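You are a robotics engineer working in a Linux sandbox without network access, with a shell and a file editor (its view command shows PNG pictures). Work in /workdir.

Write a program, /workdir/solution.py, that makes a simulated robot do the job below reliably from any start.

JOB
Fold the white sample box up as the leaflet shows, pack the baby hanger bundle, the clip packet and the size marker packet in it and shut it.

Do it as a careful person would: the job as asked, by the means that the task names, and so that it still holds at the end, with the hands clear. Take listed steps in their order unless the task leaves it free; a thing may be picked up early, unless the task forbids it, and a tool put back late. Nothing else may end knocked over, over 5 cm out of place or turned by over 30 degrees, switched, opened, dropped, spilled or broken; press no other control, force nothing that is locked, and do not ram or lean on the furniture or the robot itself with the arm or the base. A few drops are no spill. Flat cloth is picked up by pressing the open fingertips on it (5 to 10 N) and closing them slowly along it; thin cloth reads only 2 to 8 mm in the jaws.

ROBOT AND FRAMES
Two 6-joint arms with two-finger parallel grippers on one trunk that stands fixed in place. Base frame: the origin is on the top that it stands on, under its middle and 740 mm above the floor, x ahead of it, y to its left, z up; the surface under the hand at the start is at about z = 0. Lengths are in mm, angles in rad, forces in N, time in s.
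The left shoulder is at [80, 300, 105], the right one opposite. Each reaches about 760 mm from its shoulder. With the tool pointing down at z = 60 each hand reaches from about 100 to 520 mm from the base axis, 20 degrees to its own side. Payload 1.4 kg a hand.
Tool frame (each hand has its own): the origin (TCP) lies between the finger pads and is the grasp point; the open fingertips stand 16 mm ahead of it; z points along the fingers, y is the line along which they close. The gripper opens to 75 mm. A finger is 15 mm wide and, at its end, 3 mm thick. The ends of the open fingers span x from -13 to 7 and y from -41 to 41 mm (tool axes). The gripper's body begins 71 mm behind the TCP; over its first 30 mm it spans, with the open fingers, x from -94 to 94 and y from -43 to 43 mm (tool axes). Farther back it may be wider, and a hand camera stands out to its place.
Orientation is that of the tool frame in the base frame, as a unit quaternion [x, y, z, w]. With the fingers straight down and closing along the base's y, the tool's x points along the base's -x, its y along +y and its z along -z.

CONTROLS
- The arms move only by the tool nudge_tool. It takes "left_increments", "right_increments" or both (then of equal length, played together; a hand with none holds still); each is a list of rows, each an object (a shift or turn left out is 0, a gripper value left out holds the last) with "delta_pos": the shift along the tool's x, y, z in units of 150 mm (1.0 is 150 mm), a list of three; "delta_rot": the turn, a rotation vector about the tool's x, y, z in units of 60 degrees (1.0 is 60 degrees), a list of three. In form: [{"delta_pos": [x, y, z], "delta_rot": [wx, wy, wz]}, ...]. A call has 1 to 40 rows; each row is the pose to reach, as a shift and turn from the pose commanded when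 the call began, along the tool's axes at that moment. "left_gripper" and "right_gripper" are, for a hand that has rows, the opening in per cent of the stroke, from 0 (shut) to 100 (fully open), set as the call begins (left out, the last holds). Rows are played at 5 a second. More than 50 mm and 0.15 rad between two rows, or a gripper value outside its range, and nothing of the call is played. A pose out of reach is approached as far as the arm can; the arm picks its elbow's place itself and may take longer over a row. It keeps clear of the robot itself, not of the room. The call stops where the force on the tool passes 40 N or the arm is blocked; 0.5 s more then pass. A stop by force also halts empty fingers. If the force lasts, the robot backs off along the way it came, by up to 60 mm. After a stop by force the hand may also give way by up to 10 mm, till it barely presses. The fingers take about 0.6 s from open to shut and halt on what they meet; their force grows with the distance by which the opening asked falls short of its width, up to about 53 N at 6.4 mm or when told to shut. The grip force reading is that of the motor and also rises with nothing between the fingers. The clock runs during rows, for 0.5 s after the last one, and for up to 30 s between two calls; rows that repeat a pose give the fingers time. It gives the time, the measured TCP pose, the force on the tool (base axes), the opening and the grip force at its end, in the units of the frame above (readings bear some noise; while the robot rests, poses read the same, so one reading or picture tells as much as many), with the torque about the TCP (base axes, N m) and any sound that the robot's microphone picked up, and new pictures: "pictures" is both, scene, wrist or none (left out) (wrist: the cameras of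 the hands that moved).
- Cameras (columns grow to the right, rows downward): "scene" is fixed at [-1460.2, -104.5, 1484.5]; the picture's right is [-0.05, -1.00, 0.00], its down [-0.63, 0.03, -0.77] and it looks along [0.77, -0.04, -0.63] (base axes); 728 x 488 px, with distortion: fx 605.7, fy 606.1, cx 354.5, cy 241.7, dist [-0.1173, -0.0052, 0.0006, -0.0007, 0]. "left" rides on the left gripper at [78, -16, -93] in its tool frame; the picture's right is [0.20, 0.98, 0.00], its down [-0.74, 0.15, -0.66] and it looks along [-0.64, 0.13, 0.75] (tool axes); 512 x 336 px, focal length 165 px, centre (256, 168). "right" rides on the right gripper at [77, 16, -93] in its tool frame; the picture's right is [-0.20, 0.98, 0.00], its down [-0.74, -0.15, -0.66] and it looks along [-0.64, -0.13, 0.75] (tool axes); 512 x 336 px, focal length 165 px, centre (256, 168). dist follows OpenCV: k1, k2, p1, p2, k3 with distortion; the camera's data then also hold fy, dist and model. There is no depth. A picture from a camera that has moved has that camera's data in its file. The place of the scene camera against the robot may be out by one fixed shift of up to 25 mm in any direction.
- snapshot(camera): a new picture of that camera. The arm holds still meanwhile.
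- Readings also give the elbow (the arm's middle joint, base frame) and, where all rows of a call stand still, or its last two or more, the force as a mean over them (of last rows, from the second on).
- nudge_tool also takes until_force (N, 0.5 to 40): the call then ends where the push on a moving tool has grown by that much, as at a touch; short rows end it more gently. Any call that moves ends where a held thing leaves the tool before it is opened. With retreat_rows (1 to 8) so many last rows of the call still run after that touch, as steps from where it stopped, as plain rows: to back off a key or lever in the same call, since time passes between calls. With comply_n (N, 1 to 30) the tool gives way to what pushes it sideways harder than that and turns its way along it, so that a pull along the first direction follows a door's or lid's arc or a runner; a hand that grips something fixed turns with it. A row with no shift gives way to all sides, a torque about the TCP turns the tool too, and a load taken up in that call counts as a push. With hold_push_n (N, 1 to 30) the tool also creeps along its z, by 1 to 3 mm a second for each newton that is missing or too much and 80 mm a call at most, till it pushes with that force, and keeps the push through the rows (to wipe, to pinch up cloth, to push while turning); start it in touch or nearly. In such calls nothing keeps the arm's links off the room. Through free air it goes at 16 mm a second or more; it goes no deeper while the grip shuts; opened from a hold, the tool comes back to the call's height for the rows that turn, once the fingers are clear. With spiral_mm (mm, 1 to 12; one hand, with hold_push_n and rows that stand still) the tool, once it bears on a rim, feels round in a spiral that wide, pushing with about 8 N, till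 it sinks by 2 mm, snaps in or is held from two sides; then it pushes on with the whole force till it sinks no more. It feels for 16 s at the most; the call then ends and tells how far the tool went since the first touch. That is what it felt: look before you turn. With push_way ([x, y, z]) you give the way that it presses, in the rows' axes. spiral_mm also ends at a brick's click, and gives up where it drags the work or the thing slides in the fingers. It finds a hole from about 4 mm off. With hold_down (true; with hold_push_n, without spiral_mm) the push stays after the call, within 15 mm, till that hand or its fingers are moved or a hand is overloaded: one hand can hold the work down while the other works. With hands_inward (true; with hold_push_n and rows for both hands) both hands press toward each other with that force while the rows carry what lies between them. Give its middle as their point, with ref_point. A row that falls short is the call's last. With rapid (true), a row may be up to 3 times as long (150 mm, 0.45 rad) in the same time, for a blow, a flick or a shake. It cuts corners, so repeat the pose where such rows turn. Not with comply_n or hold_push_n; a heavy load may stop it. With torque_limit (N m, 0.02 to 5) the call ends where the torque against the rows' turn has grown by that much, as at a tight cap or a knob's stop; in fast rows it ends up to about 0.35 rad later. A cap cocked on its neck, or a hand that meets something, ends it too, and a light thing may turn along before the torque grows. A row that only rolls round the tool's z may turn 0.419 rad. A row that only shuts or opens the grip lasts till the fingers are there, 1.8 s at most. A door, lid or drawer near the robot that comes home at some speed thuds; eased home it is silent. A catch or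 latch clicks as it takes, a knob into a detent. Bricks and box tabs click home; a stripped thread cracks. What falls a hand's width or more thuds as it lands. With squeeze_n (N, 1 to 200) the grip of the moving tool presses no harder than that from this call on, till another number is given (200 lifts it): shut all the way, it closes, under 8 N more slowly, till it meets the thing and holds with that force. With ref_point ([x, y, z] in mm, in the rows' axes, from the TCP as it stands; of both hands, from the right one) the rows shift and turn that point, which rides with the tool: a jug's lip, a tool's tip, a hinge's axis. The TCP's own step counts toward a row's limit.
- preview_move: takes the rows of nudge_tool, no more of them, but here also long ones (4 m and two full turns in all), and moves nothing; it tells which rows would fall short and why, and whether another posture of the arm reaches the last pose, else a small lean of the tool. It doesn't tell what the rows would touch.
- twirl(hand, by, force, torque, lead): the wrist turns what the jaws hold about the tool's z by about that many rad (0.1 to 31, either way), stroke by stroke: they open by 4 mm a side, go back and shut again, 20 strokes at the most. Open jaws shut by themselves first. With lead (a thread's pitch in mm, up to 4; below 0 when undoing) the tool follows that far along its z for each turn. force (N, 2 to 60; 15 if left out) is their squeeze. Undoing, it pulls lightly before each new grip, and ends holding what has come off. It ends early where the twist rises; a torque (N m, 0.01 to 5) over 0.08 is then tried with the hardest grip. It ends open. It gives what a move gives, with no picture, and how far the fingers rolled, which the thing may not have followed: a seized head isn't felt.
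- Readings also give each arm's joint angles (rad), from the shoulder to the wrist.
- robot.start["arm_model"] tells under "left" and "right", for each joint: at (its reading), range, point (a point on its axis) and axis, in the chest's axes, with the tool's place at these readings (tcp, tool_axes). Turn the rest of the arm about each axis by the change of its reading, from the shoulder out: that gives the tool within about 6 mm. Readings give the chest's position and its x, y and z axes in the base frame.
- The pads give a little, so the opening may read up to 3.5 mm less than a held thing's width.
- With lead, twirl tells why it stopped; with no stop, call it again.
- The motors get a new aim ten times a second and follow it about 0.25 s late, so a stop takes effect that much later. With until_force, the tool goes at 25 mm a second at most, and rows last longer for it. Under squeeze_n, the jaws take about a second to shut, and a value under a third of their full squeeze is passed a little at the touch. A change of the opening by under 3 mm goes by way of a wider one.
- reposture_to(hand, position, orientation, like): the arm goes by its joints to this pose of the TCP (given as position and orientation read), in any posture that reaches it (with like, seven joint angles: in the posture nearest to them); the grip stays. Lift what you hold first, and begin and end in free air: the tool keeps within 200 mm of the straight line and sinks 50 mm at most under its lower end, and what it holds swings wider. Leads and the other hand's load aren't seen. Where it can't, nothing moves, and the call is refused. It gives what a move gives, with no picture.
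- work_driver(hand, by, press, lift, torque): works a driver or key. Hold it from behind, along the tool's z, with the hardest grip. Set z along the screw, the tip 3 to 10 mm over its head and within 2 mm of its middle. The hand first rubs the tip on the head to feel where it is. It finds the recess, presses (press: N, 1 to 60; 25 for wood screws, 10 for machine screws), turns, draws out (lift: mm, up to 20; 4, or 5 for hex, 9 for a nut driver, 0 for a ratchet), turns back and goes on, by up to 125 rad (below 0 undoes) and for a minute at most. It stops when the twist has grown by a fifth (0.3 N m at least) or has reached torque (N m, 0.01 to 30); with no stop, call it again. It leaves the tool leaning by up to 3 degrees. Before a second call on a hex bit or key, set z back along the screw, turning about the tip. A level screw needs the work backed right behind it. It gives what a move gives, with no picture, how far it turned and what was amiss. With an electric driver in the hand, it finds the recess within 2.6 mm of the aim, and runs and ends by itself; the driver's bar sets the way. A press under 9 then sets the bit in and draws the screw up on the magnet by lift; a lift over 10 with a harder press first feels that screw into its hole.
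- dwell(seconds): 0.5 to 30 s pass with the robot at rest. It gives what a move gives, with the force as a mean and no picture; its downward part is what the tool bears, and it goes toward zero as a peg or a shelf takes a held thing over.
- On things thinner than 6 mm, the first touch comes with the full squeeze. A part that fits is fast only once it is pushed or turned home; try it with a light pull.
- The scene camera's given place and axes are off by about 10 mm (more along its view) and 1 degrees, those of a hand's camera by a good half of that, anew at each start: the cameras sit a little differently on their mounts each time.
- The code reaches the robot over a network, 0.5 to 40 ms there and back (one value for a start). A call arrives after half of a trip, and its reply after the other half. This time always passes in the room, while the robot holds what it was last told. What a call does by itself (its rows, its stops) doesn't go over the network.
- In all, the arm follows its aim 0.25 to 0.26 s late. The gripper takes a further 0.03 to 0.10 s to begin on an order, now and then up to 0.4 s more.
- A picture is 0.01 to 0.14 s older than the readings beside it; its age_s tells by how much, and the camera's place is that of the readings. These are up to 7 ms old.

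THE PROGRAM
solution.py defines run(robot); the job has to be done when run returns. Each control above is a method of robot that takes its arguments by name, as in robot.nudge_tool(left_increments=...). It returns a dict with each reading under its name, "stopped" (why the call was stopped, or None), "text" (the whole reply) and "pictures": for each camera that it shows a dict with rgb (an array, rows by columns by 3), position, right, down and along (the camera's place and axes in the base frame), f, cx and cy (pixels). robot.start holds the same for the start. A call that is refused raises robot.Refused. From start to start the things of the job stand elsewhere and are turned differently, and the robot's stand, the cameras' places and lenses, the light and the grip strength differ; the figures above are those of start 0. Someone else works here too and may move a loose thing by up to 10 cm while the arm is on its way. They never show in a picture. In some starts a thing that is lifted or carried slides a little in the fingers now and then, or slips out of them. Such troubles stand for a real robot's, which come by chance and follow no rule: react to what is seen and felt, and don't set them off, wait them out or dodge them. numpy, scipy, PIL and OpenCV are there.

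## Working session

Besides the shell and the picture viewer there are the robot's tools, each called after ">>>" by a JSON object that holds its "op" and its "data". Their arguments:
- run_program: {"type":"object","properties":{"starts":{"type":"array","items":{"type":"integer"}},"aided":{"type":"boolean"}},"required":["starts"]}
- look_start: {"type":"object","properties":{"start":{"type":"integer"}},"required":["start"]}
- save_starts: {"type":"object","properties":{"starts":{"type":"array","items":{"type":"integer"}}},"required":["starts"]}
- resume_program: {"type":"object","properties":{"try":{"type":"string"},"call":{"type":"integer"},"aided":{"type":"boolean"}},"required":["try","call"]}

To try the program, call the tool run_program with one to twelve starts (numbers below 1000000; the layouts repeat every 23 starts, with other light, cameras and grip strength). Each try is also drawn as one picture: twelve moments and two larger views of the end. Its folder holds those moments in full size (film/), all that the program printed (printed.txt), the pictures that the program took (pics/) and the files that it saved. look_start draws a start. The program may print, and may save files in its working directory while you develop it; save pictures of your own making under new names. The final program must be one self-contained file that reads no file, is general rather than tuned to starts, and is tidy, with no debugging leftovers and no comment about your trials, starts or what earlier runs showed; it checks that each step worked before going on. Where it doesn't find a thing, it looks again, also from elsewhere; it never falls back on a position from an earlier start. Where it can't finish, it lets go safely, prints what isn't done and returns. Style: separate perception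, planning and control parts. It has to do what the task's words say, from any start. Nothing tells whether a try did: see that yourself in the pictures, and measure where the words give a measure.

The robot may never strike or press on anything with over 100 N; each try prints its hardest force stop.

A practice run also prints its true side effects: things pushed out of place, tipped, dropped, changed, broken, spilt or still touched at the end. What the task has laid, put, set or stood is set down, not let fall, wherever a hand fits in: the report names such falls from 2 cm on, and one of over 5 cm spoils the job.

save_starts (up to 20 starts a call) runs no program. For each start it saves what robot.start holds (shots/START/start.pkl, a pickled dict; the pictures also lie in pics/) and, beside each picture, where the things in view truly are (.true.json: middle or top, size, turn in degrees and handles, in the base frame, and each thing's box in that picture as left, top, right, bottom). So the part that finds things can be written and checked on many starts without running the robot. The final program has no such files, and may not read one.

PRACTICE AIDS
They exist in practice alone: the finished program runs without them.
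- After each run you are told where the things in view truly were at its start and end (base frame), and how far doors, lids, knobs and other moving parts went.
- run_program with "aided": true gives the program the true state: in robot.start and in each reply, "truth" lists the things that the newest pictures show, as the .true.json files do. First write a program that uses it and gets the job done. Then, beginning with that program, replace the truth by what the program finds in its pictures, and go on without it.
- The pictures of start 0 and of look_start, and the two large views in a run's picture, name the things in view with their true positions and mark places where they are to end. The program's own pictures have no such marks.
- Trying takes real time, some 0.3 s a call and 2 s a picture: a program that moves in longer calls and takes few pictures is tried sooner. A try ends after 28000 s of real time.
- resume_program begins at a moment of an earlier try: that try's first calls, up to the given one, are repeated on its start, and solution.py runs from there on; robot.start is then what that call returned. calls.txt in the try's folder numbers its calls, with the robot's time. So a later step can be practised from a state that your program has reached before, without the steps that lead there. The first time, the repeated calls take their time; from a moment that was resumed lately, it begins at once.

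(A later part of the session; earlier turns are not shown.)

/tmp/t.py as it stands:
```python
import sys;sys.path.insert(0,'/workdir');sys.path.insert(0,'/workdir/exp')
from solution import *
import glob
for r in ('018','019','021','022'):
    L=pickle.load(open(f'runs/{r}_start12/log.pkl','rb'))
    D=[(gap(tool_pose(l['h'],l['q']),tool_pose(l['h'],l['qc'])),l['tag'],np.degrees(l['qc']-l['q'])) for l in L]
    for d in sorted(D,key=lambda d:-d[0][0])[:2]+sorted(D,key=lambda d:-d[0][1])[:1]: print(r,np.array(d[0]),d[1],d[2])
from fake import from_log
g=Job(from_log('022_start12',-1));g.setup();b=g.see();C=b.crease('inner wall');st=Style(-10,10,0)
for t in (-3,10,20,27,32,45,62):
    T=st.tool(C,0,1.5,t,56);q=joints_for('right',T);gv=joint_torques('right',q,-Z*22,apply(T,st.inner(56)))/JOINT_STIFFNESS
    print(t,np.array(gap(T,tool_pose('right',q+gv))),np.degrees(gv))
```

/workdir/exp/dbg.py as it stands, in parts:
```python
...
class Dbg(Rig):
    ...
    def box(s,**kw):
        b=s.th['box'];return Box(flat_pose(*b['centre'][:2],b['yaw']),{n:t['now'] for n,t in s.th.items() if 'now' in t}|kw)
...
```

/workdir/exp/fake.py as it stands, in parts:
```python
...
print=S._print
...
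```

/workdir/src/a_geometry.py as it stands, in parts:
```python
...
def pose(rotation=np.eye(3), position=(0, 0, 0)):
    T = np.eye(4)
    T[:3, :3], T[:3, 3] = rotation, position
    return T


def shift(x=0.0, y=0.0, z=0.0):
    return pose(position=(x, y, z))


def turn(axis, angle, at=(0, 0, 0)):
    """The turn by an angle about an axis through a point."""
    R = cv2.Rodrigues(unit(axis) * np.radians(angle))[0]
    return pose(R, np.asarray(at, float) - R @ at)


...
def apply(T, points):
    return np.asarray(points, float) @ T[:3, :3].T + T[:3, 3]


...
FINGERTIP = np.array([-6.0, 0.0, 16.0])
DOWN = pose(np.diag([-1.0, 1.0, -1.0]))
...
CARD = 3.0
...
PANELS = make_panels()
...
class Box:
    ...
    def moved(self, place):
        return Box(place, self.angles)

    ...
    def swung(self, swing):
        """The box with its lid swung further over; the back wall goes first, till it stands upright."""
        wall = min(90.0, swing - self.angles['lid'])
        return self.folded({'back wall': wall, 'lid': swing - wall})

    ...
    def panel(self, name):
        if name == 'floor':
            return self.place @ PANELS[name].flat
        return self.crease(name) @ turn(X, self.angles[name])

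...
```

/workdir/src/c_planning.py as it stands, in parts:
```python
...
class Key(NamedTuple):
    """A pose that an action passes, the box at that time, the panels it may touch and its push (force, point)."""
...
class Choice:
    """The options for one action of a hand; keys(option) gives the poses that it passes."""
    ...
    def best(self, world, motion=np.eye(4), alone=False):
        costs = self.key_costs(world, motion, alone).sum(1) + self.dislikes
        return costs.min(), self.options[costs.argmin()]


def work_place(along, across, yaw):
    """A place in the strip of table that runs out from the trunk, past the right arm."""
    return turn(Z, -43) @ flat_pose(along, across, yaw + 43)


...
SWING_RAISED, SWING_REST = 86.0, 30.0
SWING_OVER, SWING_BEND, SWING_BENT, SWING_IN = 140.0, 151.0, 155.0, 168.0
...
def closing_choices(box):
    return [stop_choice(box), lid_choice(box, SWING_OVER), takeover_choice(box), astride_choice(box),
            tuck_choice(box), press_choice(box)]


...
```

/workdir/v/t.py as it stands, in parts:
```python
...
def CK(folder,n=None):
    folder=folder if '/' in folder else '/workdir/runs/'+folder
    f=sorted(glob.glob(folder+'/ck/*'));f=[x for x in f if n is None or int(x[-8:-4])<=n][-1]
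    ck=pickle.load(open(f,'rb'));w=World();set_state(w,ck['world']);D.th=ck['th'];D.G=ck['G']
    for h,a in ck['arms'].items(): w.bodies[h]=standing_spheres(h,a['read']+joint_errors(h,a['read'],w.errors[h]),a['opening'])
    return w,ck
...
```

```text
truly, at the start (base frame, mm): white sample box middle [252.0, -427.0, 2.0], turned 31.0 degrees; baby hanger bundle middle [244.0, 160.0, 8.0], turned 177.0 degrees; white sample box inside top [251.0, -426.0, 3.0], turned 31.0 degrees; clip packet middle [584.0, 19.0, 9.0], turned -81.0 degrees; size marker packet middle [509.0, -701.0, 9.0], turned 96.0 degrees; white sample box left front ear middle [193.0, -601.0, 2.0], turned to -0.0 degrees (shut 90.0, open 0.0); white sample box left side middle [132.0, -500.0, 2.0], turned to 0.0 degrees (shut 90.0, open 0.0); white sample box front wall middle [315.0, -531.0, 2.0], turned to -0.0 degrees (shut 90.0, open 0.0); white sample box wall top middle [331.0, -558.0, 2.0], turned to -0.0 degrees (shut 90.0, open 0.0); white sample box inner wall middle [348.0, -586.0, 2.0], turned to -0.0 degrees (shut 90.0, open 0.0); white sample box left back ear middle [71.0, -399.0, 2.0], turned to 0.0 degrees (shut 90.0, open 0.0); white sample box right front ear middle [433.0, -455.0, 2.0], turned to -0.0 degrees (shut 90.0, open 0.0); white sample box back wall middle [190.0, -324.0, 2.0], turned to -0.0 degrees (shut 90.0, open 0.0); white sample box right side middle [373.0, -355.0, 2.0], turned to 0.0 degrees (shut 90.0, open 0.0); white sample box left lid wing middle [17.0, -289.0, 2.0], turned to 0.0 degrees (shut 90.0, open 0.0); white sample box right back ear middle [312.0, -254.0, 2.0], turned to 0.0 degrees (shut 90.0, open 0.0)
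truly, at the end (base frame, mm): white sample box middle [274.0, -407.0, 2.0], turned 39.0 degrees; baby hanger bundle middle [244.0, 160.0, 8.0], turned 177.0 degrees; white sample box inside top [273.0, -406.0, 3.0], turned 39.0 degrees; size marker packet middle [509.0, -701.0, 9.0], turned 96.0 degrees; white sample box left side middle [165.0, -496.0, 5.0], turned to 7.7 degrees (shut 90.0, open 0.0); white sample box left back ear middle [91.0, -405.0, 5.0], turned to 0.1 degrees (shut 90.0, open 0.0); white sample box back wall middle [197.0, -314.0, 2.0], turned to -0.0 degrees (shut 90.0, open 0.0); white sample box left front ear middle [240.0, -587.0, 5.0], turned to 0.1 degrees (shut 90.0, open 0.0); white sample box front wall middle [351.0, -501.0, 2.0], turned to 0.0 degrees (shut 90.0, open 0.0); white sample box left lid wing middle [22.0, -304.0, 2.0], turned to 0.1 degrees (shut 90.0, open 0.0); white sample box wall top middle [371.0, -526.0, 2.0], turned to -0.0 degrees (shut 90.0, open 0.0); white sample box right side middle [368.0, -330.0, 29.0], turned to 69.5 degrees (shut 90.0, open 0.0); white sample box lid middle [124.0, -225.0, 2.0], turned to 0.0 degrees (shut 90.0, open 0.0); white sample box right back ear middle [294.0, -239.0, 29.0], turned to 0.0 degrees (shut 90.0, open 0.0); white sample box inner wall middle [391.0, -550.0, 2.0], turned to -0.0 degrees (shut 90.0, open 0.0); white sample box right front ear middle [443.0, -421.0, 29.0], turned to -0.0 degrees (shut 90.0, open 0.0)
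truly, parts that move: white sample box left front ear turns from 90 (shut) to 0 (open) degrees: -0 at the start, -0 to 0.1 on the way, 0.1 at the end; white sample box left side turns from 90 (shut) to 0 (open) degrees: 0 at the start, 0 to 28.9 on the way, 7.7 at the end; white sample box front wall turns from 90 (shut) to 0 (open) degrees: -0 at the start, -0 to 0.2 on the way, 0 at the end; white sample box wall top turns from 90 (shut) to 0 (open) degrees: -0 at the start, -0 to -0 on the way, -0 at the end; white sample box inner wall turns from 90 (shut) to 0 (open) degrees: -0 at the start, -0 to -0 on the way, -0 at the end; white sample box left back ear turns from 90 (shut) to 0 (open) degrees: 0 at the start, 0 to 0.2 on the way, 0.1 at the end; white sample box right front ear turns from 90 (shut) to 0 (open) degrees: -0 at the start, -0 to -0 on the way, -0 at the end; white sample box back wall turns from 90 (shut) to 0 (open) degrees: -0 at the start, -0.1 to 0.2 on the way, -0 at the end
366 FAIL step 2 Failure('6 tries did not do it') [('fold_sides', 2745), ('lift', 2737), ('fold', 2684), ('until', 2675)]
366 sim 560 real 961 cpu 86 mem 244

start 13: the program ran to its end; ended at 1665 s after 929 calls; force stops 2, the hardest at 40 N; side effects: none; picture: runs/068_start13/film.png
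truly, at the start (base frame, mm): white sample box middle [295.0, -389.0, 2.0], turned 64.0 degrees; baby hanger bundle middle [161.0, 82.0, 8.0], turned 67.0 degrees; white sample box inside top [294.0, -388.0, 3.0], turned 64.0 degrees; clip packet middle [262.0, 243.0, 9.0], turned -54.0 degrees; size marker packet middle [612.0, -472.0, 9.0], turned 32.0 degrees; white sample box right side middle [356.0, -262.0, 2.0], turned to 0.0 degrees (shut 90.0, open 0.0); white sample box right front ear middle [462.0, -313.0, 2.0], turned to -0.0 degrees (shut 90.0, open 0.0); white sample box front wall middle [404.0, -441.0, 2.0], turned to -0.0 degrees (shut 90.0, open 0.0); white sample box wall top middle [434.0, -455.0, 2.0], turned to -0.0 degrees (shut 90.0, open 0.0); leaflet middle [517.0, -117.0, 133.0], turned -30.0 degrees; white sample box right back ear middle [250.0, -211.0, 2.0], turned to 0.0 degrees (shut 90.0, open 0.0); white sample box inner wall middle [462.0, -469.0, 2.0], turned to -0.0 degrees (shut 90.0, open 0.0); white sample box back wall middle [186.0, -336.0, 2.0], turned to -0.0 degrees (shut 90.0, open 0.0); white sample box left side middle [235.0, -516.0, 2.0], turned to 0.0 degrees (shut 90.0, open 0.0); white sample box left front ear middle [341.0, -566.0, 2.0], turned to -0.0 degrees (shut 90.0, open 0.0); white sample box right lid wing middle [135.0, -168.0, 2.0], turned to 0.0 degrees (shut 90.0, open 0.0)
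truly, at the end (base frame, mm): white sample box middle [435.0, -490.0, 2.0], turned 37.0 degrees; baby hanger bundle middle [161.0, 82.0, 8.0], turned 67.0 degrees; white sample box inside top [434.0, -489.0, 3.0], turned 37.0 degrees; clip packet middle [262.0, 243.0, 9.0], turned -54.0 degrees; size marker packet middle [203.0, -19.0, 9.0], turned 29.0 degrees; white sample box right back ear middle [446.0, -368.0, 31.0], turned to 84.3 degrees (shut 90.0, open 0.0); white sample box left back ear middle [314.0, -467.0, 31.0], turned to 84.7 degrees (shut 90.0, open 0.0); white sample box back wall middle [362.0, -394.0, 2.0], turned to -0.0 degrees (shut 90.0, open 0.0); white sample box lid middle [293.0, -301.0, 2.0], turned to 0.0 degrees (shut 90.0, open 0.0); white sample box right side middle [524.0, -423.0, 31.0], turned to 89.6 degrees (shut 90.0, open 0.0); white sample box left side middle [346.0, -557.0, 31.0], turned to 89.6 degrees (shut 90.0, open 0.0); white sample box left lid wing middle [205.0, -363.0, 24.0], turned to 88.7 degrees (shut 90.0, open 0.0); white sample box right lid wing middle [377.0, -234.0, 24.0], turned to 87.5 degrees (shut 90.0, open 0.0); white sample box wall top middle [488.0, -561.0, 60.0], turned to 86.4 degrees (shut 90.0, open 0.0); white sample box inner wall middle [486.0, -558.0, 31.0], turned to 92.9 degrees (shut 90.0, open 0.0); white sample box front wall middle [490.0, -564.0, 31.0], turned to 89.5 degrees (shut 90.0, open 0.0)
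truly, parts that move: white sample box right side turns from 90 (shut) to 0 (open) degrees: 0 at the start, 0 to 148.6 on the way, 89.6 at the end; white sample box right front ear turns from 90 (shut) to 0 (open) degrees: -0 at the start, -29.6 to 145.6 on the way, 89.6 at the end; white sample box front wall turns from 90 (shut) to 0 (open) degrees: -0 at the start, -1.1 to 90.6 on the way, 89.5 at the end; white sample box wall top turns from 90 (shut) to 0 (open) degrees: -0 at the start, -3 to 90.7 on the way, 86.4 at the end; white sample box right back ear turns from 90 (shut) to 0 (open) degrees: 0 at the start, -30 to 151.3 on the way, 84.3 at the end; white sample box inner wall turns from 90 (shut) to 0 (open) degrees: -0 at the start, -0 to 128.4 on the way, 92.9 at the end; white sample box back wall turns from 90 (shut) to 0 (open) degrees: -0 at the start, -3.4 to 3.2 on the way, -0 at the end; white sample box left side turns from 90 (shut) to 0 (open) degrees: 0 at the start, 0 to 147.5 on the way, 89.6 at the end
908   !! right hand out of reach, approached as far as the arm can: row 2 (row 2: the arm would meet the robot's body; short by 5.0 mm and 0.017 rad)
909 trying again, as a move fell short
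916 BAD look err(-3.1 -1.1 -0.6) fw90-11 wt86+3 iw93-3
921   !! right hand out of reach, approached as far as the arm can: row 2 (row 2: the arm would meet the robot's body; short by 6.0 mm and 0.017 rad)
922 trying again, as a move fell short
929 BAD look err(-2.4 0.8 -0.4) fw90-11 wt86+3 iw93-3 t11-10 lbe85-3 rbe84+5
929 FAIL step 9 Failure('6 tries did not do it') [('fold_tuck', 2790), ('lift', 2737), ('fold', 2684), ('until', 2675)]
929 sim 1665 real 2808 cpu 254 mem 251

start 15: the program ran to its end; ended at 2053 s after 1184 calls; force stops 0; side effects: none; picture: runs/068_start15/film.png
truly, at the start (base frame, mm): white sample box middle [250.0, -364.0, 2.0], turned 30.0 degrees; baby hanger bundle middle [192.0, 119.0, 8.0], turned -97.0 degrees; white sample box inside top [249.0, -363.0, 3.0], turned 30.0 degrees; clip packet middle [436.0, 196.0, 9.0], turned -116.0 degrees; size marker packet middle [452.0, -606.0, 9.0], turned 115.0 degrees; white sample box right side middle [371.0, -293.0, 2.0], turned to 0.0 degrees (shut 90.0, open 0.0); white sample box right front ear middle [430.0, -395.0, 2.0], turned to -0.0 degrees (shut 90.0, open 0.0); white sample box right back ear middle [311.0, -192.0, 2.0], turned to 0.0 degrees (shut 90.0, open 0.0); white sample box front wall middle [311.0, -469.0, 2.0], turned to -0.0 degrees (shut 90.0, open 0.0); white sample box back wall middle [188.0, -260.0, 2.0], turned to -0.0 degrees (shut 90.0, open 0.0); white sample box wall top middle [327.0, -496.0, 2.0], turned to -0.0 degrees (shut 90.0, open 0.0); leaflet middle [592.0, -124.0, 133.0], turned -46.0 degrees; white sample box inner wall middle [343.0, -524.0, 2.0], turned to -0.0 degrees (shut 90.0, open 0.0); white sample box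 right lid wing middle [240.0, -92.0, 2.0], turned to 0.0 degrees (shut 90.0, open 0.0); white sample box lid middle [130.0, -161.0, 2.0], turned to 0.0 degrees (shut 90.0, open 0.0); white sample box left side middle [128.0, -436.0, 2.0], turned to 0.0 degrees (shut 90.0, open 0.0)
truly, at the end (base frame, mm): white sample box middle [380.0, -397.0, 2.0], turned 30.0 degrees; baby hanger bundle middle [192.0, 119.0, 8.0], turned -97.0 degrees; white sample box inside top [379.0, -395.0, 3.0], turned 30.0 degrees; clip packet middle [436.0, 196.0, 9.0], turned -116.0 degrees; size marker packet middle [303.0, 10.0, 9.0], turned -123.0 degrees; white sample box left back ear middle [264.0, -358.0, 31.0], turned to 84.6 degrees (shut 90.0, open 0.0); white sample box left side middle [283.0, -452.0, 31.0], turned to 89.9 degrees (shut 90.0, open 0.0); white sample box wall top middle [424.0, -474.0, 60.0], turned to 86.3 degrees (shut 90.0, open 0.0); white sample box lid flap middle [216.0, -109.0, 26.0], turned to 69.4 degrees (shut 90.0, open 0.0); white sample box right back ear middle [407.0, -277.0, 31.0], turned to 84.6 degrees (shut 90.0, open 0.0); white sample box back wall middle [320.0, -292.0, 2.0], turned to 1.0 degrees (shut 90.0, open 0.0); white sample box inner wall middle [422.0, -471.0, 31.0], turned to 93.0 degrees (shut 90.0, open 0.0); white sample box front wall middle [425.0, -477.0, 31.0], turned to 89.5 degrees (shut 90.0, open 0.0); white sample box right side middle [477.0, -342.0, 31.0], turned to 89.1 degrees (shut 90.0, open 0.0); white sample box left front ear middle [352.0, -514.0, 31.0], turned to 89.6 degrees (shut 90.0, open 0.0); white sample box right lid wing middle [355.0, -135.0, 26.0], turned to 90.2 degrees (shut 90.0, open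 0.0)
truly, parts that move: white sample box right side turns from 90 (shut) to 0 (open) degrees: 0 at the start, 0 to 149.4 on the way, 89.1 at the end; white sample box right front ear turns from 90 (shut) to 0 (open) degrees: -0 at the start, -33.4 to 151.9 on the way, 89.6 at the end; white sample box right back ear turns from 90 (shut) to 0 (open) degrees: 0 at the start, -33.8 to 151.3 on the way, 84.6 at the end; white sample box front wall turns from 90 (shut) to 0 (open) degrees: -0 at the start, -0.3 to 90.5 on the way, 89.5 at the end; white sample box back wall turns from 90 (shut) to 0 (open) degrees: -0 at the start, -2.7 to 17.4 on the way, 1 at the end; white sample box wall top turns from 90 (shut) to 0 (open) degrees: -0 at the start, -1.2 to 91.1 on the way, 86.3 at the end; white sample box inner wall turns from 90 (shut) to 0 (open) degrees: -0 at the start, -0 to 128.2 on the way, 93 at the end; white sample box right lid wing turns from 90 (shut) to 0 (open) degrees: 0 at the start, 0 to 158.6 on the way, 90.2 at the end
1130 BAD look err(0.1 -0.2 -0.7) wt86+3 iw93-3 l13-13 t69+3 llw87+3
1184 BAD look err(0.2 -0.7 -0.7) wt86+3 iw93-4 l13-13 t69+6
1184 FAIL step 10 Failure('1 tries did not do it') [('fold_back_wall', 2794), ('fold', 2684), ('until', 2675)]
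1184 sim 2053 real 3387 cpu 269 mem 246

start 17: the program ran to its end; ended at 1289 s after 696 calls; force stops 0; side effects: samples lid is still touched; picture: runs/068_start17/film.png
truly, at the start (base frame, mm): white sample box middle [255.0, -413.0, 2.0], turned 56.0 degrees; baby hanger bundle middle [251.0, 11.0, 8.0], turned 47.0 degrees; white sample box inside top [254.0, -412.0, 3.0], turned 56.0 degrees; clip packet middle [391.0, 124.0, 9.0], turned -124.0 degrees; size marker packet middle [578.0, -511.0, 9.0], turned 41.0 degrees; white sample box left front ear middle [274.0, -596.0, 2.0], turned to -0.0 degrees (shut 90.0, open 0.0); white sample box left side middle [176.0, -530.0, 2.0], turned to 0.0 degrees (shut 90.0, open 0.0); white sample box left back ear middle [79.0, -464.0, 2.0], turned to 0.0 degrees (shut 90.0, open 0.0); white sample box front wall middle [355.0, -481.0, 2.0], turned to -0.0 degrees (shut 90.0, open 0.0); white sample box wall top middle [382.0, -499.0, 2.0], turned to -0.0 degrees (shut 90.0, open 0.0); white sample box inner wall middle [409.0, -517.0, 2.0], turned to -0.0 degrees (shut 90.0, open 0.0); white sample box back wall middle [155.0, -346.0, 2.0], turned to -0.0 degrees (shut 90.0, open 0.0); white sample box left lid wing middle [-16.0, -387.0, 2.0], turned to 0.0 degrees (shut 90.0, open 0.0); white sample box right front ear middle [431.0, -363.0, 2.0], turned to -0.0 degrees (shut 90.0, open 0.0); white sample box right side middle [334.0, -297.0, 2.0], turned to 0.0 degrees (shut 90.0, open 0.0); white sample box lid middle [59.0, -281.0, 2.0], turned to 0.0 degrees (shut 90.0, open 0.0)
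truly, at the end (base frame, mm): white sample box middle [321.0, -389.0, 2.0], turned 52.0 degrees; baby hanger bundle middle [251.0, 11.0, 8.0], turned 47.0 degrees; white sample box inside top [319.0, -388.0, 4.0], turned 52.0 degrees; clip packet middle [391.0, 124.0, 9.0], turned -124.0 degrees; size marker packet middle [578.0, -511.0, 9.0], turned 41.0 degrees; white sample box right lid wing middle [212.0, -139.0, 2.0], turned to 0.4 degrees (shut 90.0, open 0.0); white sample box lid middle [135.0, -243.0, 1.0], turned to 0.9 degrees (shut 90.0, open 0.0); white sample box left front ear middle [339.0, -510.0, 32.0], turned to 88.7 degrees (shut 90.0, open 0.0); white sample box right back ear middle [304.0, -222.0, 31.0], turned to -16.0 degrees (shut 90.0, open 0.0); white sample box lid flap middle [48.0, -175.0, 2.0], turned to 0.2 degrees (shut 90.0, open 0.0); white sample box inner wall middle [424.0, -470.0, 45.0], turned to 78.4 degrees (shut 90.0, open 0.0); white sample box left side middle [251.0, -478.0, 31.0], turned to 87.6 degrees (shut 90.0, open 0.0); white sample box back wall middle [226.0, -314.0, 2.0], turned to -1.2 degrees (shut 90.0, open 0.0); white sample box front wall middle [415.0, -463.0, 10.0], turned to 16.9 degrees (shut 90.0, open 0.0); white sample box wall top middle [438.0, -481.0, 21.0], turned to 37.9 degrees (shut 90.0, open 0.0); white sample box right front ear middle [443.0, -378.0, 32.0], turned to 88.3 degrees (shut 90.0, open 0.0)
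truly, parts that move: white sample box left front ear turns from 90 (shut) to 0 (open) degrees: -0 at the start, -26.9 to 151.7 on the way, 88.7 at the end; white sample box left side turns from 90 (shut) to 0 (open) degrees: 0 at the start, 0 to 147.3 on the way, 87.6 at the end; white sample box left back ear turns from 90 (shut) to 0 (open) degrees: 0 at the start, -27.2 to 0.1 on the way, -11.7 at the end; white sample box front wall turns from 90 (shut) to 0 (open) degrees: -0 at the start, -0.3 to 90.5 on the way, 16.9 at the end; white sample box wall top turns from 90 (shut) to 0 (open) degrees: -0 at the start, -0.5 to 69.8 on the way, 37.9 at the end; white sample box inner wall turns from 90 (shut) to 0 (open) degrees: -0 at the start, -0.3 to 131.4 on the way, 78.4 at the end; white sample box back wall turns from 90 (shut) to 0 (open) degrees: -0 at the start, -2.6 to 4.5 on the way, -1.2 at the end; white sample box left lid wing turns from 90 (shut) to 0 (open) degrees: 0 at the start, 0 to 0.2 on the way, 0.2 at the end
431 BAD look err(-0.9 1.8 0.6) wt1+7 iw53-4 lfe89-3 rbe-16-13
481 trying again, as a move was stopped in row 2 (right hand): the held thing left the tool; the commanded pose is now the measured one
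557 BAD look err(0.9 1.5 -0.1) fw18+30 wt37-12 lfe89-3 rfe79+10
628 BAD look err(0.4 2.3 0.0) fw17+37 wt38-13 iw78-5
696 FAIL step 6 Failure('2 tries did not do it') [('lock_front', 2773), ('fold', 2684), ('until', 2675)]
696 sim 1289 real 2363 cpu 173 mem 244

start 20: the program ran to its end; ended at 1708 s after 926 calls; force stops 0; side effects: none; picture: runs/068_start20/film.png
truly, at the start (base frame, mm): white sample box middle [286.0, -379.0, 2.0], turned 41.0 degrees; baby hanger bundle middle [139.0, 132.0, 8.0], turned -159.0 degrees; white sample box inside top [285.0, -378.0, 3.0], turned 41.0 degrees; clip packet middle [374.0, 86.0, 9.0], turned -149.0 degrees; size marker packet middle [676.0, -612.0, 9.0], turned -82.0 degrees; white sample box right side middle [392.0, -287.0, 2.0], turned to 0.0 degrees (shut 90.0, open 0.0); white sample box right front ear middle [469.0, -376.0, 2.0], turned to -0.0 degrees (shut 90.0, open 0.0); white sample box right back ear middle [315.0, -198.0, 2.0], turned to 0.0 degrees (shut 90.0, open 0.0); white sample box front wall middle [365.0, -470.0, 2.0], turned to -0.0 degrees (shut 90.0, open 0.0); white sample box back wall middle [207.0, -288.0, 2.0], turned to -0.0 degrees (shut 90.0, open 0.0); white sample box wall top middle [386.0, -495.0, 2.0], turned to -0.0 degrees (shut 90.0, open 0.0); leaflet middle [603.0, -158.0, 133.0], turned -29.0 degrees; white sample box inner wall middle [407.0, -519.0, 2.0], turned to -0.0 degrees (shut 90.0, open 0.0); white sample box right lid wing middle [227.0, -112.0, 2.0], turned to 0.0 degrees (shut 90.0, open 0.0); white sample box left side middle [179.0, -471.0, 2.0], turned to 0.0 degrees (shut 90.0, open 0.0); white sample box lid middle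 [131.0, -200.0, 2.0], turned to 0.0 degrees (shut 90.0, open 0.0)
truly, at the end (base frame, mm): white sample box middle [383.0, -399.0, 2.0], turned 36.0 degrees; baby hanger bundle middle [139.0, 132.0, 8.0], turned -159.0 degrees; white sample box inside top [383.0, -398.0, 3.0], turned 36.0 degrees; clip packet middle [374.0, 86.0, 9.0], turned -149.0 degrees; size marker packet middle [209.0, 24.0, 9.0], turned -1.0 degrees; white sample box right side middle [474.0, -334.0, 31.0], turned to 89.4 degrees (shut 90.0, open 0.0); white sample box right back ear middle [397.0, -277.0, 31.0], turned to 83.9 degrees (shut 90.0, open 0.0); white sample box wall top middle [435.0, -471.0, 60.0], turned to 87.4 degrees (shut 90.0, open 0.0); white sample box inner wall middle [433.0, -468.0, 31.0], turned to 91.9 degrees (shut 90.0, open 0.0); white sample box front wall middle [437.0, -474.0, 31.0], turned to 89.5 degrees (shut 90.0, open 0.0); white sample box right front ear middle [502.0, -423.0, 31.0], turned to 89.6 degrees (shut 90.0, open 0.0); white sample box back wall middle [313.0, -301.0, 2.0], turned to 0.8 degrees (shut 90.0, open 0.0); white sample box left back ear middle [263.0, -374.0, 31.0], turned to 84.8 degrees (shut 90.0, open 0.0); white sample box lid flap middle [190.0, -130.0, 25.0], turned to 70.1 degrees (shut 90.0, open 0.0); white sample box left side middle [293.0, -464.0, 31.0], turned to 89.1 degrees (shut 90.0, open 0.0); white sample box left front ear middle [368.0, -519.0, 31.0], turned to 89.6 degrees (shut 90.0, open 0.0)
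truly, parts that move: white sample box right side turns from 90 (shut) to 0 (open) degrees: 0 at the start, 0 to 148.8 on the way, 89.4 at the end; white sample box right front ear turns from 90 (shut) to 0 (open) degrees: -0 at the start, -30.8 to 145.1 on the way, 89.6 at the end; white sample box right back ear turns from 90 (shut) to 0 (open) degrees: 0 at the start, -31.2 to 150.6 on the way, 83.9 at the end; white sample box front wall turns from 90 (shut) to 0 (open) degrees: -0 at the start, -0.2 to 90.5 on the way, 89.5 at the end; white sample box back wall turns from 90 (shut) to 0 (open) degrees: -0 at the start, -5 to 18.7 on the way, 0.8 at the end; white sample box wall top turns from 90 (shut) to 0 (open) degrees: -0 at the start, -1.3 to 91.3 on the way, 87.4 at the end; white sample box inner wall turns from 90 (shut) to 0 (open) degrees: -0 at the start, -0 to 124.9 on the way, 91.9 at the end; white sample box right lid wing turns from 90 (shut) to 0 (open) degrees: 0 at the start, 0 to 158 on the way, 89.2 at the end
772 BAD look err(2.8 -2.2 -0.0) fw90-17 rlw89+3
872 BAD look err(1.5 0.0 -0.0) l13-13
899 BAD look err(1.2 -0.2 0.2) l12-12 rlw89+6
926 BAD look err(1.1 -0.2 0.1) l11-11
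926 FAIL step 10 Failure('1 tries did not do it') [('fold_back_wall', 2794), ('fold', 2684), ('until', 2675)]
926 sim 1708 real 2907 cpu 269 mem 248
```

```bash
cd /workdir
cat v/all_out.txt | cut -c1-250; cat lg.sh; grep -n "== 10" runs/068_start{1,3,4,6,15,20}/full.txt; awk '/== 10/{p=1} p' runs/068_start20/full.txt | head -60 | cut -c1-170
```

```text
8: 504 FAIL step 11 Failure('8 tries did not do it') [('pack', 2806), ('until', 2675)]|504 sim 894 real 160 cpu 91 mem 109| high: :2000.0; :2000.0; :2000.0; :2000.0; :2000.0; :1000.1; :1000.1; :1000.1; :1000.1; :1000.1; :1000.1; :1000.1; 
9: 533 sim 992 real 250 cpu 101 mem 119| high: :5.8; :1000.1; :1000.4; :1000.4; :2000.0; :2000.0; :2000.0; drag right size:4.0; drag right size:7.7; transfer right size:7.7; 
10: 536 sim 1001 real 390 cpu 124 mem 171| high: :2000.0; :1000.4; :2000.0; :2000.0; :1000.4; :2000.0; drag left clip:21.2; drag left clip:2000.0; drag left clip:2000.0; 
11: 542 sim 1000 real 296 cpu 109 mem 118| high: :2000.0; :2000.0; :2000.0; :73.8; :67.2; :1000.4; :1000.4; 
12: 533 sim 995 real 198 cpu 106 mem 118| high: :2000.0; :1000.1; :2000.0; :2000.0; :2000.0; 
13: 398 LIMIT right [30.6 -8.1] ['stroke', 'roll_up', 'persist']|399 LIMIT right [31.2 -8.8] ['stroke', 'roll_up']|505 FAIL step 11 Failure('8 tries did not do it') [('pack', 2806), ('until', 2675)]|505 sim 892 real 178 cpu 96 mem 123| high: :2000.0;
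14: 541 sim 996 real 432 cpu 114 mem 123| high: :2000.0; :1000.4; :2000.0; :35.4; :1000.1; 
15: 500 FAIL step 11 Failure('8 tries did not do it') [('pack', 2806), ('until', 2675)]|500 sim 878 real 320 cpu 93 mem 102| high: :2000.0; :2000.0; :1000.1; :1000.1; :1000.1; :1000.1; :1000.1; :1000.1; :1000.1; 
16: 532 sim 985 real 301 cpu 105 mem 126| high: :2000.0; :2000.0; :2000.0; :2000.0; :2000.0; 
17: 532 sim 980 real 216 cpu 102 mem 118| high: :2000.0; :1000.3; :2000.0; :20.4; :12.0; 
18: 269 LIMIT right [51.6 -8.1] ['transfer']|270 LIMIT right [34.5 -7.6] ['transfer']|271 LIMIT right [34.5 -5.6] ['transfer']|539 sim 999 real 180 cpu 98 mem 119| high: :2000.0; :11.9; transfer right size:11.9; transfer right size:2000.0; transfer r
19: 504 FAIL step 11 Failure('8 tries did not do it') [('pack', 2806), ('until', 2675)]|504 sim 891 real 181 cpu 95 mem 123| high: :2000.0; :1000.3; :2000.0; :1000.1; :1000.1; :1000.1; :1000.1; :1000.1; :1000.1; :1000.1; :1000.1; 
20: 532 sim 992 real 171 cpu 111 mem 122| high: :2000.0; :2000.0; :2000.0; :22.0; :9.7; transfer right clip:9.7; 
21: 434 LIMIT left [ 10.5 -56.4] ['drag']|435 LIMIT left [  8.5 -79.8] ['drag']|436 LIMIT left [ 16.7 -20.3] ['drag']|547 sim 1021 real 169 cpu 113 mem 119| high: :2000.0; :68.0; :14.9; :62.4; drag left baby:41.8; drag left baby:2000.0; drag left bab
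22: 382 LIMIT right [ 30.3 -11.3] ['stroke', 'roll_up']|393 LIMIT right [30.6 -8.1] ['stroke', 'roll_up', 'persist']|394 LIMIT right [31.2 -8.8] ['stroke', 'roll_up']|528 sim 969 real 145 cpu 102 mem 158| high: :2000.0; :8.1; transfer right baby:8.1;
#!/bin/sh
# usage: lg.sh run from to
awk -v a=$2 -v b=$3 '$1>=a&&$1<=b' /workdir/runs/$1/full.txt | grep -v ' read \|travel\|back_off\|> pin' | sed 's/ (the readings.*//; s/; the commanded pose.*//; s/Style(along=/S(/; s/lean=//; s/flip=//' | cut -c1-${4:-140}
runs/068_start1/full.txt:778:882 == 10 fold the back wall up t1635
runs/068_start3/full.txt:776:867 == 10 fold the back wall up t1619
runs/068_start4/full.txt:983:1094 == 10 fold the back wall up t1892
runs/068_start6/full.txt:947:1027 == 10 fold the back wall up t1814
runs/068_start15/full.txt:980:1093 == 10 fold the back wall up t1889
runs/068_start20/full.txt:729:835 == 10 fold the back wall up t1544
835 == 10 fold the back wall up t1544
835  > slide (546 -33 37)
835  > rest left
836   r:travel:2015 tip[-120 -1 86] e[-5 0 1]1d F[1 1 3] g36.0 
839   r:slide:2482 tip[-116 -1 37] e[-3 -1 2]1d F[-1 -1 0] g36.0 
840   r:pinch:2233 tip[-112 -3 37] e[-2 -2 1]1d F[-1 -2 4] g2.2 (588 -70 28)
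841   r:slide:2484 tip[-111 -2 37] e[0 -2 1]1d F[2 -6 2] g2.2 (548 -34 36)
842   r:slide:2486 tip[-112 -1 36] e[0 -1 0]1d F[0 -4 1] g28.0 
843   r:slide:2487 tip[-113 -3 86] e[0 -3 -1]1d F[1 -1 -3] g28.0 
845    read [845] agree 0.81/95 doubt x0.8 y0.9 w0.2 err(0.9 0.1 -0.1) t70+3 rlw89+3 cpu0.2
845  > raise_lid
845    choice 0.0 ((-40, -20), 0, 60)
845    choice 0.8 LidWay(along=80, yaw=0, roll=-100, pitches=(30, 30))
846   r:travel:2015 tip[-37 -20 83] e[2 0 0]1d F[-4 3 -1] g0.0 
849   r:raise_lid:2505 tip[-42 -15 18] e[-3 5 0]1d F[0 0 2] g0.0 
850   r:raise_lid:2506 tip[-39 -19 4] e[0 0 6]1d F[0 -1 8] g0.0 
851   r:raise_lid:2507 tip[-38 -19 3] e[1 1 0]1d F[-3 2 16] g0.0 
851  > swing_lid  86.0
852   l:travel:2015 tip[83 368 12] e[2 8 -6]3d F[1 -1 3] g0.0 
853   l:swing_lid:2497 tip[81 333 15] e[-1 3 -3]1d F[0 5 1] g0.0  t=72
854   l:swing_lid:2497 tip[81 324 59] e[0 1 -3]1d F[-1 2 -4] g0.0  bw=7 l=6
855   l:swing_lid:2497 tip[80 307 103] e[-2 0 -2]0d F[1 1 -4] g0.0  bw=13 l=12 t=74
856   l:swing_lid:2497 tip[79 281 147] e[-2 -3 4]1d F[0 5 -3] g0.0  bw=19 t=82
857   l:swing_lid:2497 tip[76 250 177] e[-5 -4 0]1d F[0 5 -2] g0.0  wt=88 iw=92 bw=2
858   l:swing_lid:2497 tip[76 215 198] e[-5 -4 -6]1d F[1 6 -2] g0.0 
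859   l:swing_lid:2497 tip[76 176 209] e[-5 -4 -15]2d F[1 7 -3] g0.0 
860   l:swing_lid:2497 tip[74 133 214] e[-7 -3 -21]2d F[1 9 -4] g0.0 
861   l:swing_lid:2497 tip[73 85 211] e[-8 -7 -29]3d F[1 5 0] g0.0 
862   l:swing_lid:2497 tip[74 88 206] e[-7 -4 -34]4d F[-1 -2 2] g0.0 
864   l:raise_lid:2510 tip[81 290 124] e[0 1 -11]2d F[-1 -5 0] g0.0  t=70
865   l:raise_lid:2512 tip[79 342 129] e[-2 -3 -1]1d F[0 -4 1] g0.0 
866   r:raise_lid:2513 tip[-39 -19 5] e[1 1 2]1d F[-1 3 -1] g0.0 
867   r:raise_lid:2514 tip[-39 -18 80] e[0 1 -3]1d F[0 -1 -2] g0.0 
869    read [869] agree 0.91/183 doubt x0.8 y0.9 w0.1 bw0.3 err(1.9 0.6 0.2) l13-13 t70+3 cpu0.6
870   r:travel:2015 tip[-39 21 79] e[0 1 -2]1d F[3 -3 0] g74.2 
872    read [869, 872] agree 0.84/312 doubt x0.6 y0.6 w0.1 bw0.3 err(1.5 0.0 -0.0) l13-13 cpu0.9
872 BAD look err(1.5 0.0 -0.0) l13-13
872  > raise_lid
872    choice 0.0 ((-40, -20), 0, 60)
872    choice 0.6 LidWay(along=80, yaw=0, roll=-100, pitches=(30, 30))
873   r:travel:2015 tip[-40 -18 86] e[-1 2 3]1d F[-5 4 -3] g0.0 
876   r:raise_lid:2505 tip[-40 -19 19] e[-1 1 1]0d F[-1 0 2] g0.0 
877   r:raise_lid:2506 tip[-39 -21 4] e[0 -1 6]0d F[0 1 6] g0.0 
878   r:raise_lid:2507 tip[-38 -20 3] e[1 0 0]0d F[-2 3 15] g0.0 
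878  > swing_lid  86.0
879   l:travel:2015 tip[85 364 16] e[3 4 -6]1d F[0 -1 3] g0.0 
880   l:swing_lid:2497 tip[80 330 22] e[-2 0 0]1d F[0 5 2] g0.0  l=-1 t=83
881   l:swing_lid:2497 tip[80 322 62] e[-2 0 -3]0d F[1 1 -4] g0.0  bw=8 l=3 t=82
882   l:swing_lid:2497 tip[79 305 104] e[-2 -1 -2]0d F[-1 1 -4] g0.0  bw=14 l=9
883   l:swing_lid:2497 tip[78 281 146] e[-4 -2 2]1d F[1 6 -2] g0.0  bw=18 l=12 t=85
884   l:swing_lid:2497 tip[75 248 184] e[-7 -5 6]2d F[0 5 -1] g0.0  bw=1
885   l:swing_lid:2497 tip[76 217 198] e[-5 -2 -6]1d F[1 5 -3] g0.0 
886   l:swing_lid:2497 tip[74 177 213] e[-7 -2 -11]1d F[0 8 -3] g0.0 
887   l:swing_lid:2497 tip[75 133 219] e[-6 -3 -17]2d F[2 9 -4] g0.0 
888   l:swing_lid:2497 tip[73 89 223] e[-9 -3 -17]2d F[0 7 -1] g0.0 
889   l:swing_lid:2497 tip[73 90 227] e[-8 -2 -13]2d F[-1 0 1] g0.0 
891   l:raise_lid:2510 tip[80 290 130] e[-2 0 -5]1d F[0 -4 0] g0.0  t=70
892   l:raise_lid:2512 tip[76 340 136] e[-6 -5 5]1d F[0 -4 0] g0.0 
893   r:raise_lid:2513 tip[-39 -21 5] e[0 -1 3]0d F[0 0 0] g0.0 
894   r:raise_lid:2514 tip[-37 -23 79] e[1 -3 -4]1d F[0 0 -2] g0.0 
```

```bash
cd /workdir && ls runs | tail -22 | tr '\n' ' '; grep "swing_lid" runs/067_start12/full.txt | cut -c1-150; for s in 1 3 4 6 15; do echo S$s; awk '/== 10/{p=1} p' runs/068_start$s/full.txt | grep "swing_lid:\|LidWay" | head -7 | cut -c1-150; done
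```

```text
059_start5 059_start8 060_start12 061_start12 062_start12 063_start12 064_start12 065_start12 066_start12 067_start12 068_start0 068_start1 068_start10 068_start13 068_start15 068_start17 068_start20 068_start3 068_start4 068_start6 068_start7 068_start9 109  > swing_lid  134.0
111   l:swing_lid:2395 tip[70 294 133] e[0 1 -5]1d F[-1 1 4] g0.0 (398 -15 27) bw=33 t=60
112   l:swing_lid:2395 tip[72 257 176] e[-2 -4 0]1d F[-1 4 -3] g0.0 (400 -15 28) bw=45 l=0
113   l:swing_lid:2395 tip[72 221 203] e[-2 -3 -3]0d F[0 4 -3] g0.0  bw=54 l=2 rbe=87
114   l:swing_lid:2395 tip[71 178 222] e[-2 -2 -5]0d F[0 5 -3] g0.0  bw=64 l=4
115   l:swing_lid:2395 tip[70 130 235] e[-1 -3 -5]1d F[0 6 -2] g0.0  bw=74 l=6 rbe=88
116   l:swing_lid:2395 tip[70 83 238] e[-1 -2 -6]1d F[1 6 0] g0.0  bw=84 l=8
117   l:swing_lid:2395 tip[70 46 233] e[0 -1 -6]1d F[1 7 -1] g0.0  bw=90 l=12 rbe=90
118   l:swing_lid:2395 tip[68 16 215] e[-1 3 -11]2d F[0 7 -1] g0.0  l=26
119   l:swing_lid:2395 tip[68 -15 196] e[-1 3 -11]2d F[0 8 0] g0.0  l=38
120   l:swing_lid:2395 tip[68 -41 171] e[-1 5 -10]2d F[1 9 -1] g0.0  l=50 t=58
121   l:swing_lid:2395 tip[68 -41 171] e[-1 4 -10]2d F[1 10 -2] g0.0 
S1
895    choice 0.4 LidWay(along=80, yaw=0, roll=-100, pitches=(30, 30))
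903   l:swing_lid:2497 tip[80 334 22] e[0 0 3]1d F[1 6 1] g0.3  t=75
904   l:swing_lid:2497 tip[80 328 61] e[0 1 -1]1d F[-1 1 -4] g0.3  bw=5 l=5
905   l:swing_lid:2497 tip[80 314 102] e[-1 2 -2]0d F[-1 2 -4] g0.3  bw=11 l=10
906   l:swing_lid:2497 tip[79 287 145] e[-1 -1 3]1d F[-1 2 -3] g0.3  bw=0 t=70
907   l:swing_lid:2497 tip[80 258 180] e[-1 -1 5]1d F[0 5 -1] g0.3 
908   l:swing_lid:2497 tip[79 224 202] e[-1 0 0]0d F[1 6 -2] g0.3  l=-0
S3
880    choice 0.5 LidWay(along=70, yaw=0, roll=-100, pitches=(30, 30))
888   l:swing_lid:2497 tip[65 332 24] e[-1 -3 5]1d F[0 5 2] g0.3  t=81
889   l:swing_lid:2497 tip[66 327 55] e[0 0 -8]1d F[1 2 -4] g0.3  bw=4 l=4 t=77
890   l:swing_lid:2497 tip[65 310 100] e[-1 -2 -4]1d F[-1 1 -4] g0.3  bw=11 l=10 t=79
891   l:swing_lid:2497 tip[64 281 150] e[-2 -7 8]2d F[-1 4 -2] g0.3  bw=0 t=70
892   l:swing_lid:2497 tip[64 255 173] e[-3 -4 -2]1d F[-1 5 -2] g0.3 
893   l:swing_lid:2497 tip[64 222 198] e[-3 -3 -3]1d F[0 5 -2] g0.3 
S4
1107    choice 1.1 LidWay(along=70, yaw=0, roll=100, pitches=(30, 30))
1115   l:swing_lid:2497 tip[63 333 19] e[-3 1 1]1d F[-1 7 3] g0.0  t=82
1116   l:swing_lid:2497 tip[64 326 58] e[-2 1 -4]1d F[-2 1 -5] g0.0  bw=5 l=5 t=79
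1117   l:swing_lid:2497 tip[64 309 102] e[-3 -1 -3]1d F[-1 1 -4] g0.0  bw=11 l=10 t=80
1118   l:swing_lid:2497 tip[63 281 153] e[-4 -6 10]2d F[-1 3 -1] g0.0  bw=0 t=69
1119   l:swing_lid:2497 tip[66 256 174] e[-2 -1 -2]1d F[-1 5 -2] g0.0 
1120   l:swing_lid:2497 tip[66 220 198] e[-2 -1 -5]1d F[0 7 -2] g0.0 
S6
1040    choice 0.1 LidWay(along=70, yaw=0, roll=100, pitches=(45, 30))
1048   l:swing_lid:2497 tip[72 338 20] e[-1 -1 3]1d F[0 5 1] g0.1 
1049   l:swing_lid:2497 tip[72 335 58] e[0 2 -4]1d F[-2 1 -3] g0.1  bw=4 l=4
1050   l:swing_lid:2497 tip[70 315 106] e[-3 -2 1]1d F[-1 0 -2] g0.1  bw=0
1051   l:swing_lid:2497 tip[73 291 143] e[0 -2 0]1d F[0 5 -2] g0.1 
1052   l:swing_lid:2497 tip[71 263 177] e[-1 -1 0]1d F[-1 5 -2] g0.1 
1053   l:swing_lid:2497 tip[71 227 204] e[-1 -1 -1]1d F[0 5 -3] g0.1 
S15
1103    choice 0.8 LidWay(along=80, yaw=0, roll=100, pitches=(30, 30))
1111   l:swing_lid:2497 tip[86 330 20] e[0 1 1]1d F[1 6 2] g0.0  t=81
1112   l:swing_lid:2497 tip[86 323 59] e[0 1 -3]0d F[1 2 -4] g0.0  bw=6 l=5 t=79
1113   l:swing_lid:2497 tip[85 306 99] e[0 0 -6]0d F[1 2 -4] g0.0  bw=11 l=11 t=81
1114   l:swing_lid:2497 tip[83 280 143] e[-2 -3 0]1d F[0 4 -2] g0.0  bw=16 l=13 t=86
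1115   l:swing_lid:2497 tip[82 249 182] e[-2 -4 5]2d F[1 5 -2] g0.0  bw=0
1116   l:swing_lid:2497 tip[82 216 201] e[-2 -2 -3]0d F[0 6 -2] g0.0 
```

```bash
cd /workdir && cat v/h.py - > v/t.py <<'E'
w,ck=CK('068_start20',845)
class Back(NamedTuple):
    along: float
    yaw: float
    roll: float
    pitches: tuple
    def tool(self, box, swing, off=0.0, inside=28.0):
        point = apply(box.swung(swing).panel('lid'), (self.along, PANELS['lid'].length-inside, -CARD / 2-2-off))
        pitch = np.interp(swing, (SWING_REST, SWING_OVER), self.pitches)
        return (pose(box.place[:3, :3], point) @ turn(Z, self.yaw) @ turn(X, pitch - 90) @ turn(Z, self.roll - 90)
                @ DOWN @ shift(*-FINGERTIP))
def ch(box):
    ways = itertools.product((-40,0,40,75), (45,30,15, 0, -15,-30,-45), (-100, -80, 80, 100), itertools.product((0,10,20, 30), (25,40, 55)))
    return Choice('left', [Back(*each) for each in ways], lambda way: [
        Key(way.tool(box,box.swing,22,-20), 0, box),
        *[Key(way.tool(box, swing,14), 0, box.swung(swing)) for swing in np.linspace(box.swing, SWING_OVER, 5)]],
        lambda way: 0.01 * abs(way.yaw))
b=w.box.swung(28).moved(np.eye(4));c=ch(b)
for pl in ((395,-15,27),(372,-6,27),(420,-25,27),(450,-30,30),(480,-30,30)):
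    P=work_place(*pl);print(pl,c.best(w,P,True),[round(x.best(w,P,True)[0],1) for x in closing_choices(b)])
E
OPENBLAS_NUM_THREADS=1 python3 v/t.py
```

```text
(395, -15, 27) (np.float64(1.906458506644268), Back(along=75, yaw=-15, roll=80, pitches=(30, 25))) [np.float64(0.4), np.float64(0.1), np.float64(3000.2), np.float64(0.0), np.float64(0.3), np.float64(0.0)]
(372, -6, 27) (np.float64(2.569635519267205), Back(along=75, yaw=-30, roll=100, pitches=(30, 40))) [np.float64(0.4), np.float64(0.0), np.float64(3000.2), np.float64(0.0), np.float64(0.2), np.float64(0.0)]
(420, -25, 27) (np.float64(1.3330795539567528), Back(along=75, yaw=-15, roll=100, pitches=(30, 25))) [np.float64(0.4), np.float64(0.1), np.float64(3000.2), np.float64(0.0), np.float64(0.4), np.float64(0.0)]
(450, -30, 30) (np.float64(1.2041349573205684), Back(along=75, yaw=-15, roll=100, pitches=(30, 25))) [np.float64(0.8), np.float64(1000.0), np.float64(3000.2), np.float64(0.0), np.float64(1.2), np.float64(0.0)]
(480, -30, 30) (np.float64(0.9167997644563575), Back(along=40, yaw=0, roll=-100, pitches=(30, 25))) [np.float64(0.9), np.float64(1005.7), np.float64(3000.2), np.float64(1005.3), np.float64(2.0), np.float64(0.0)]
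```

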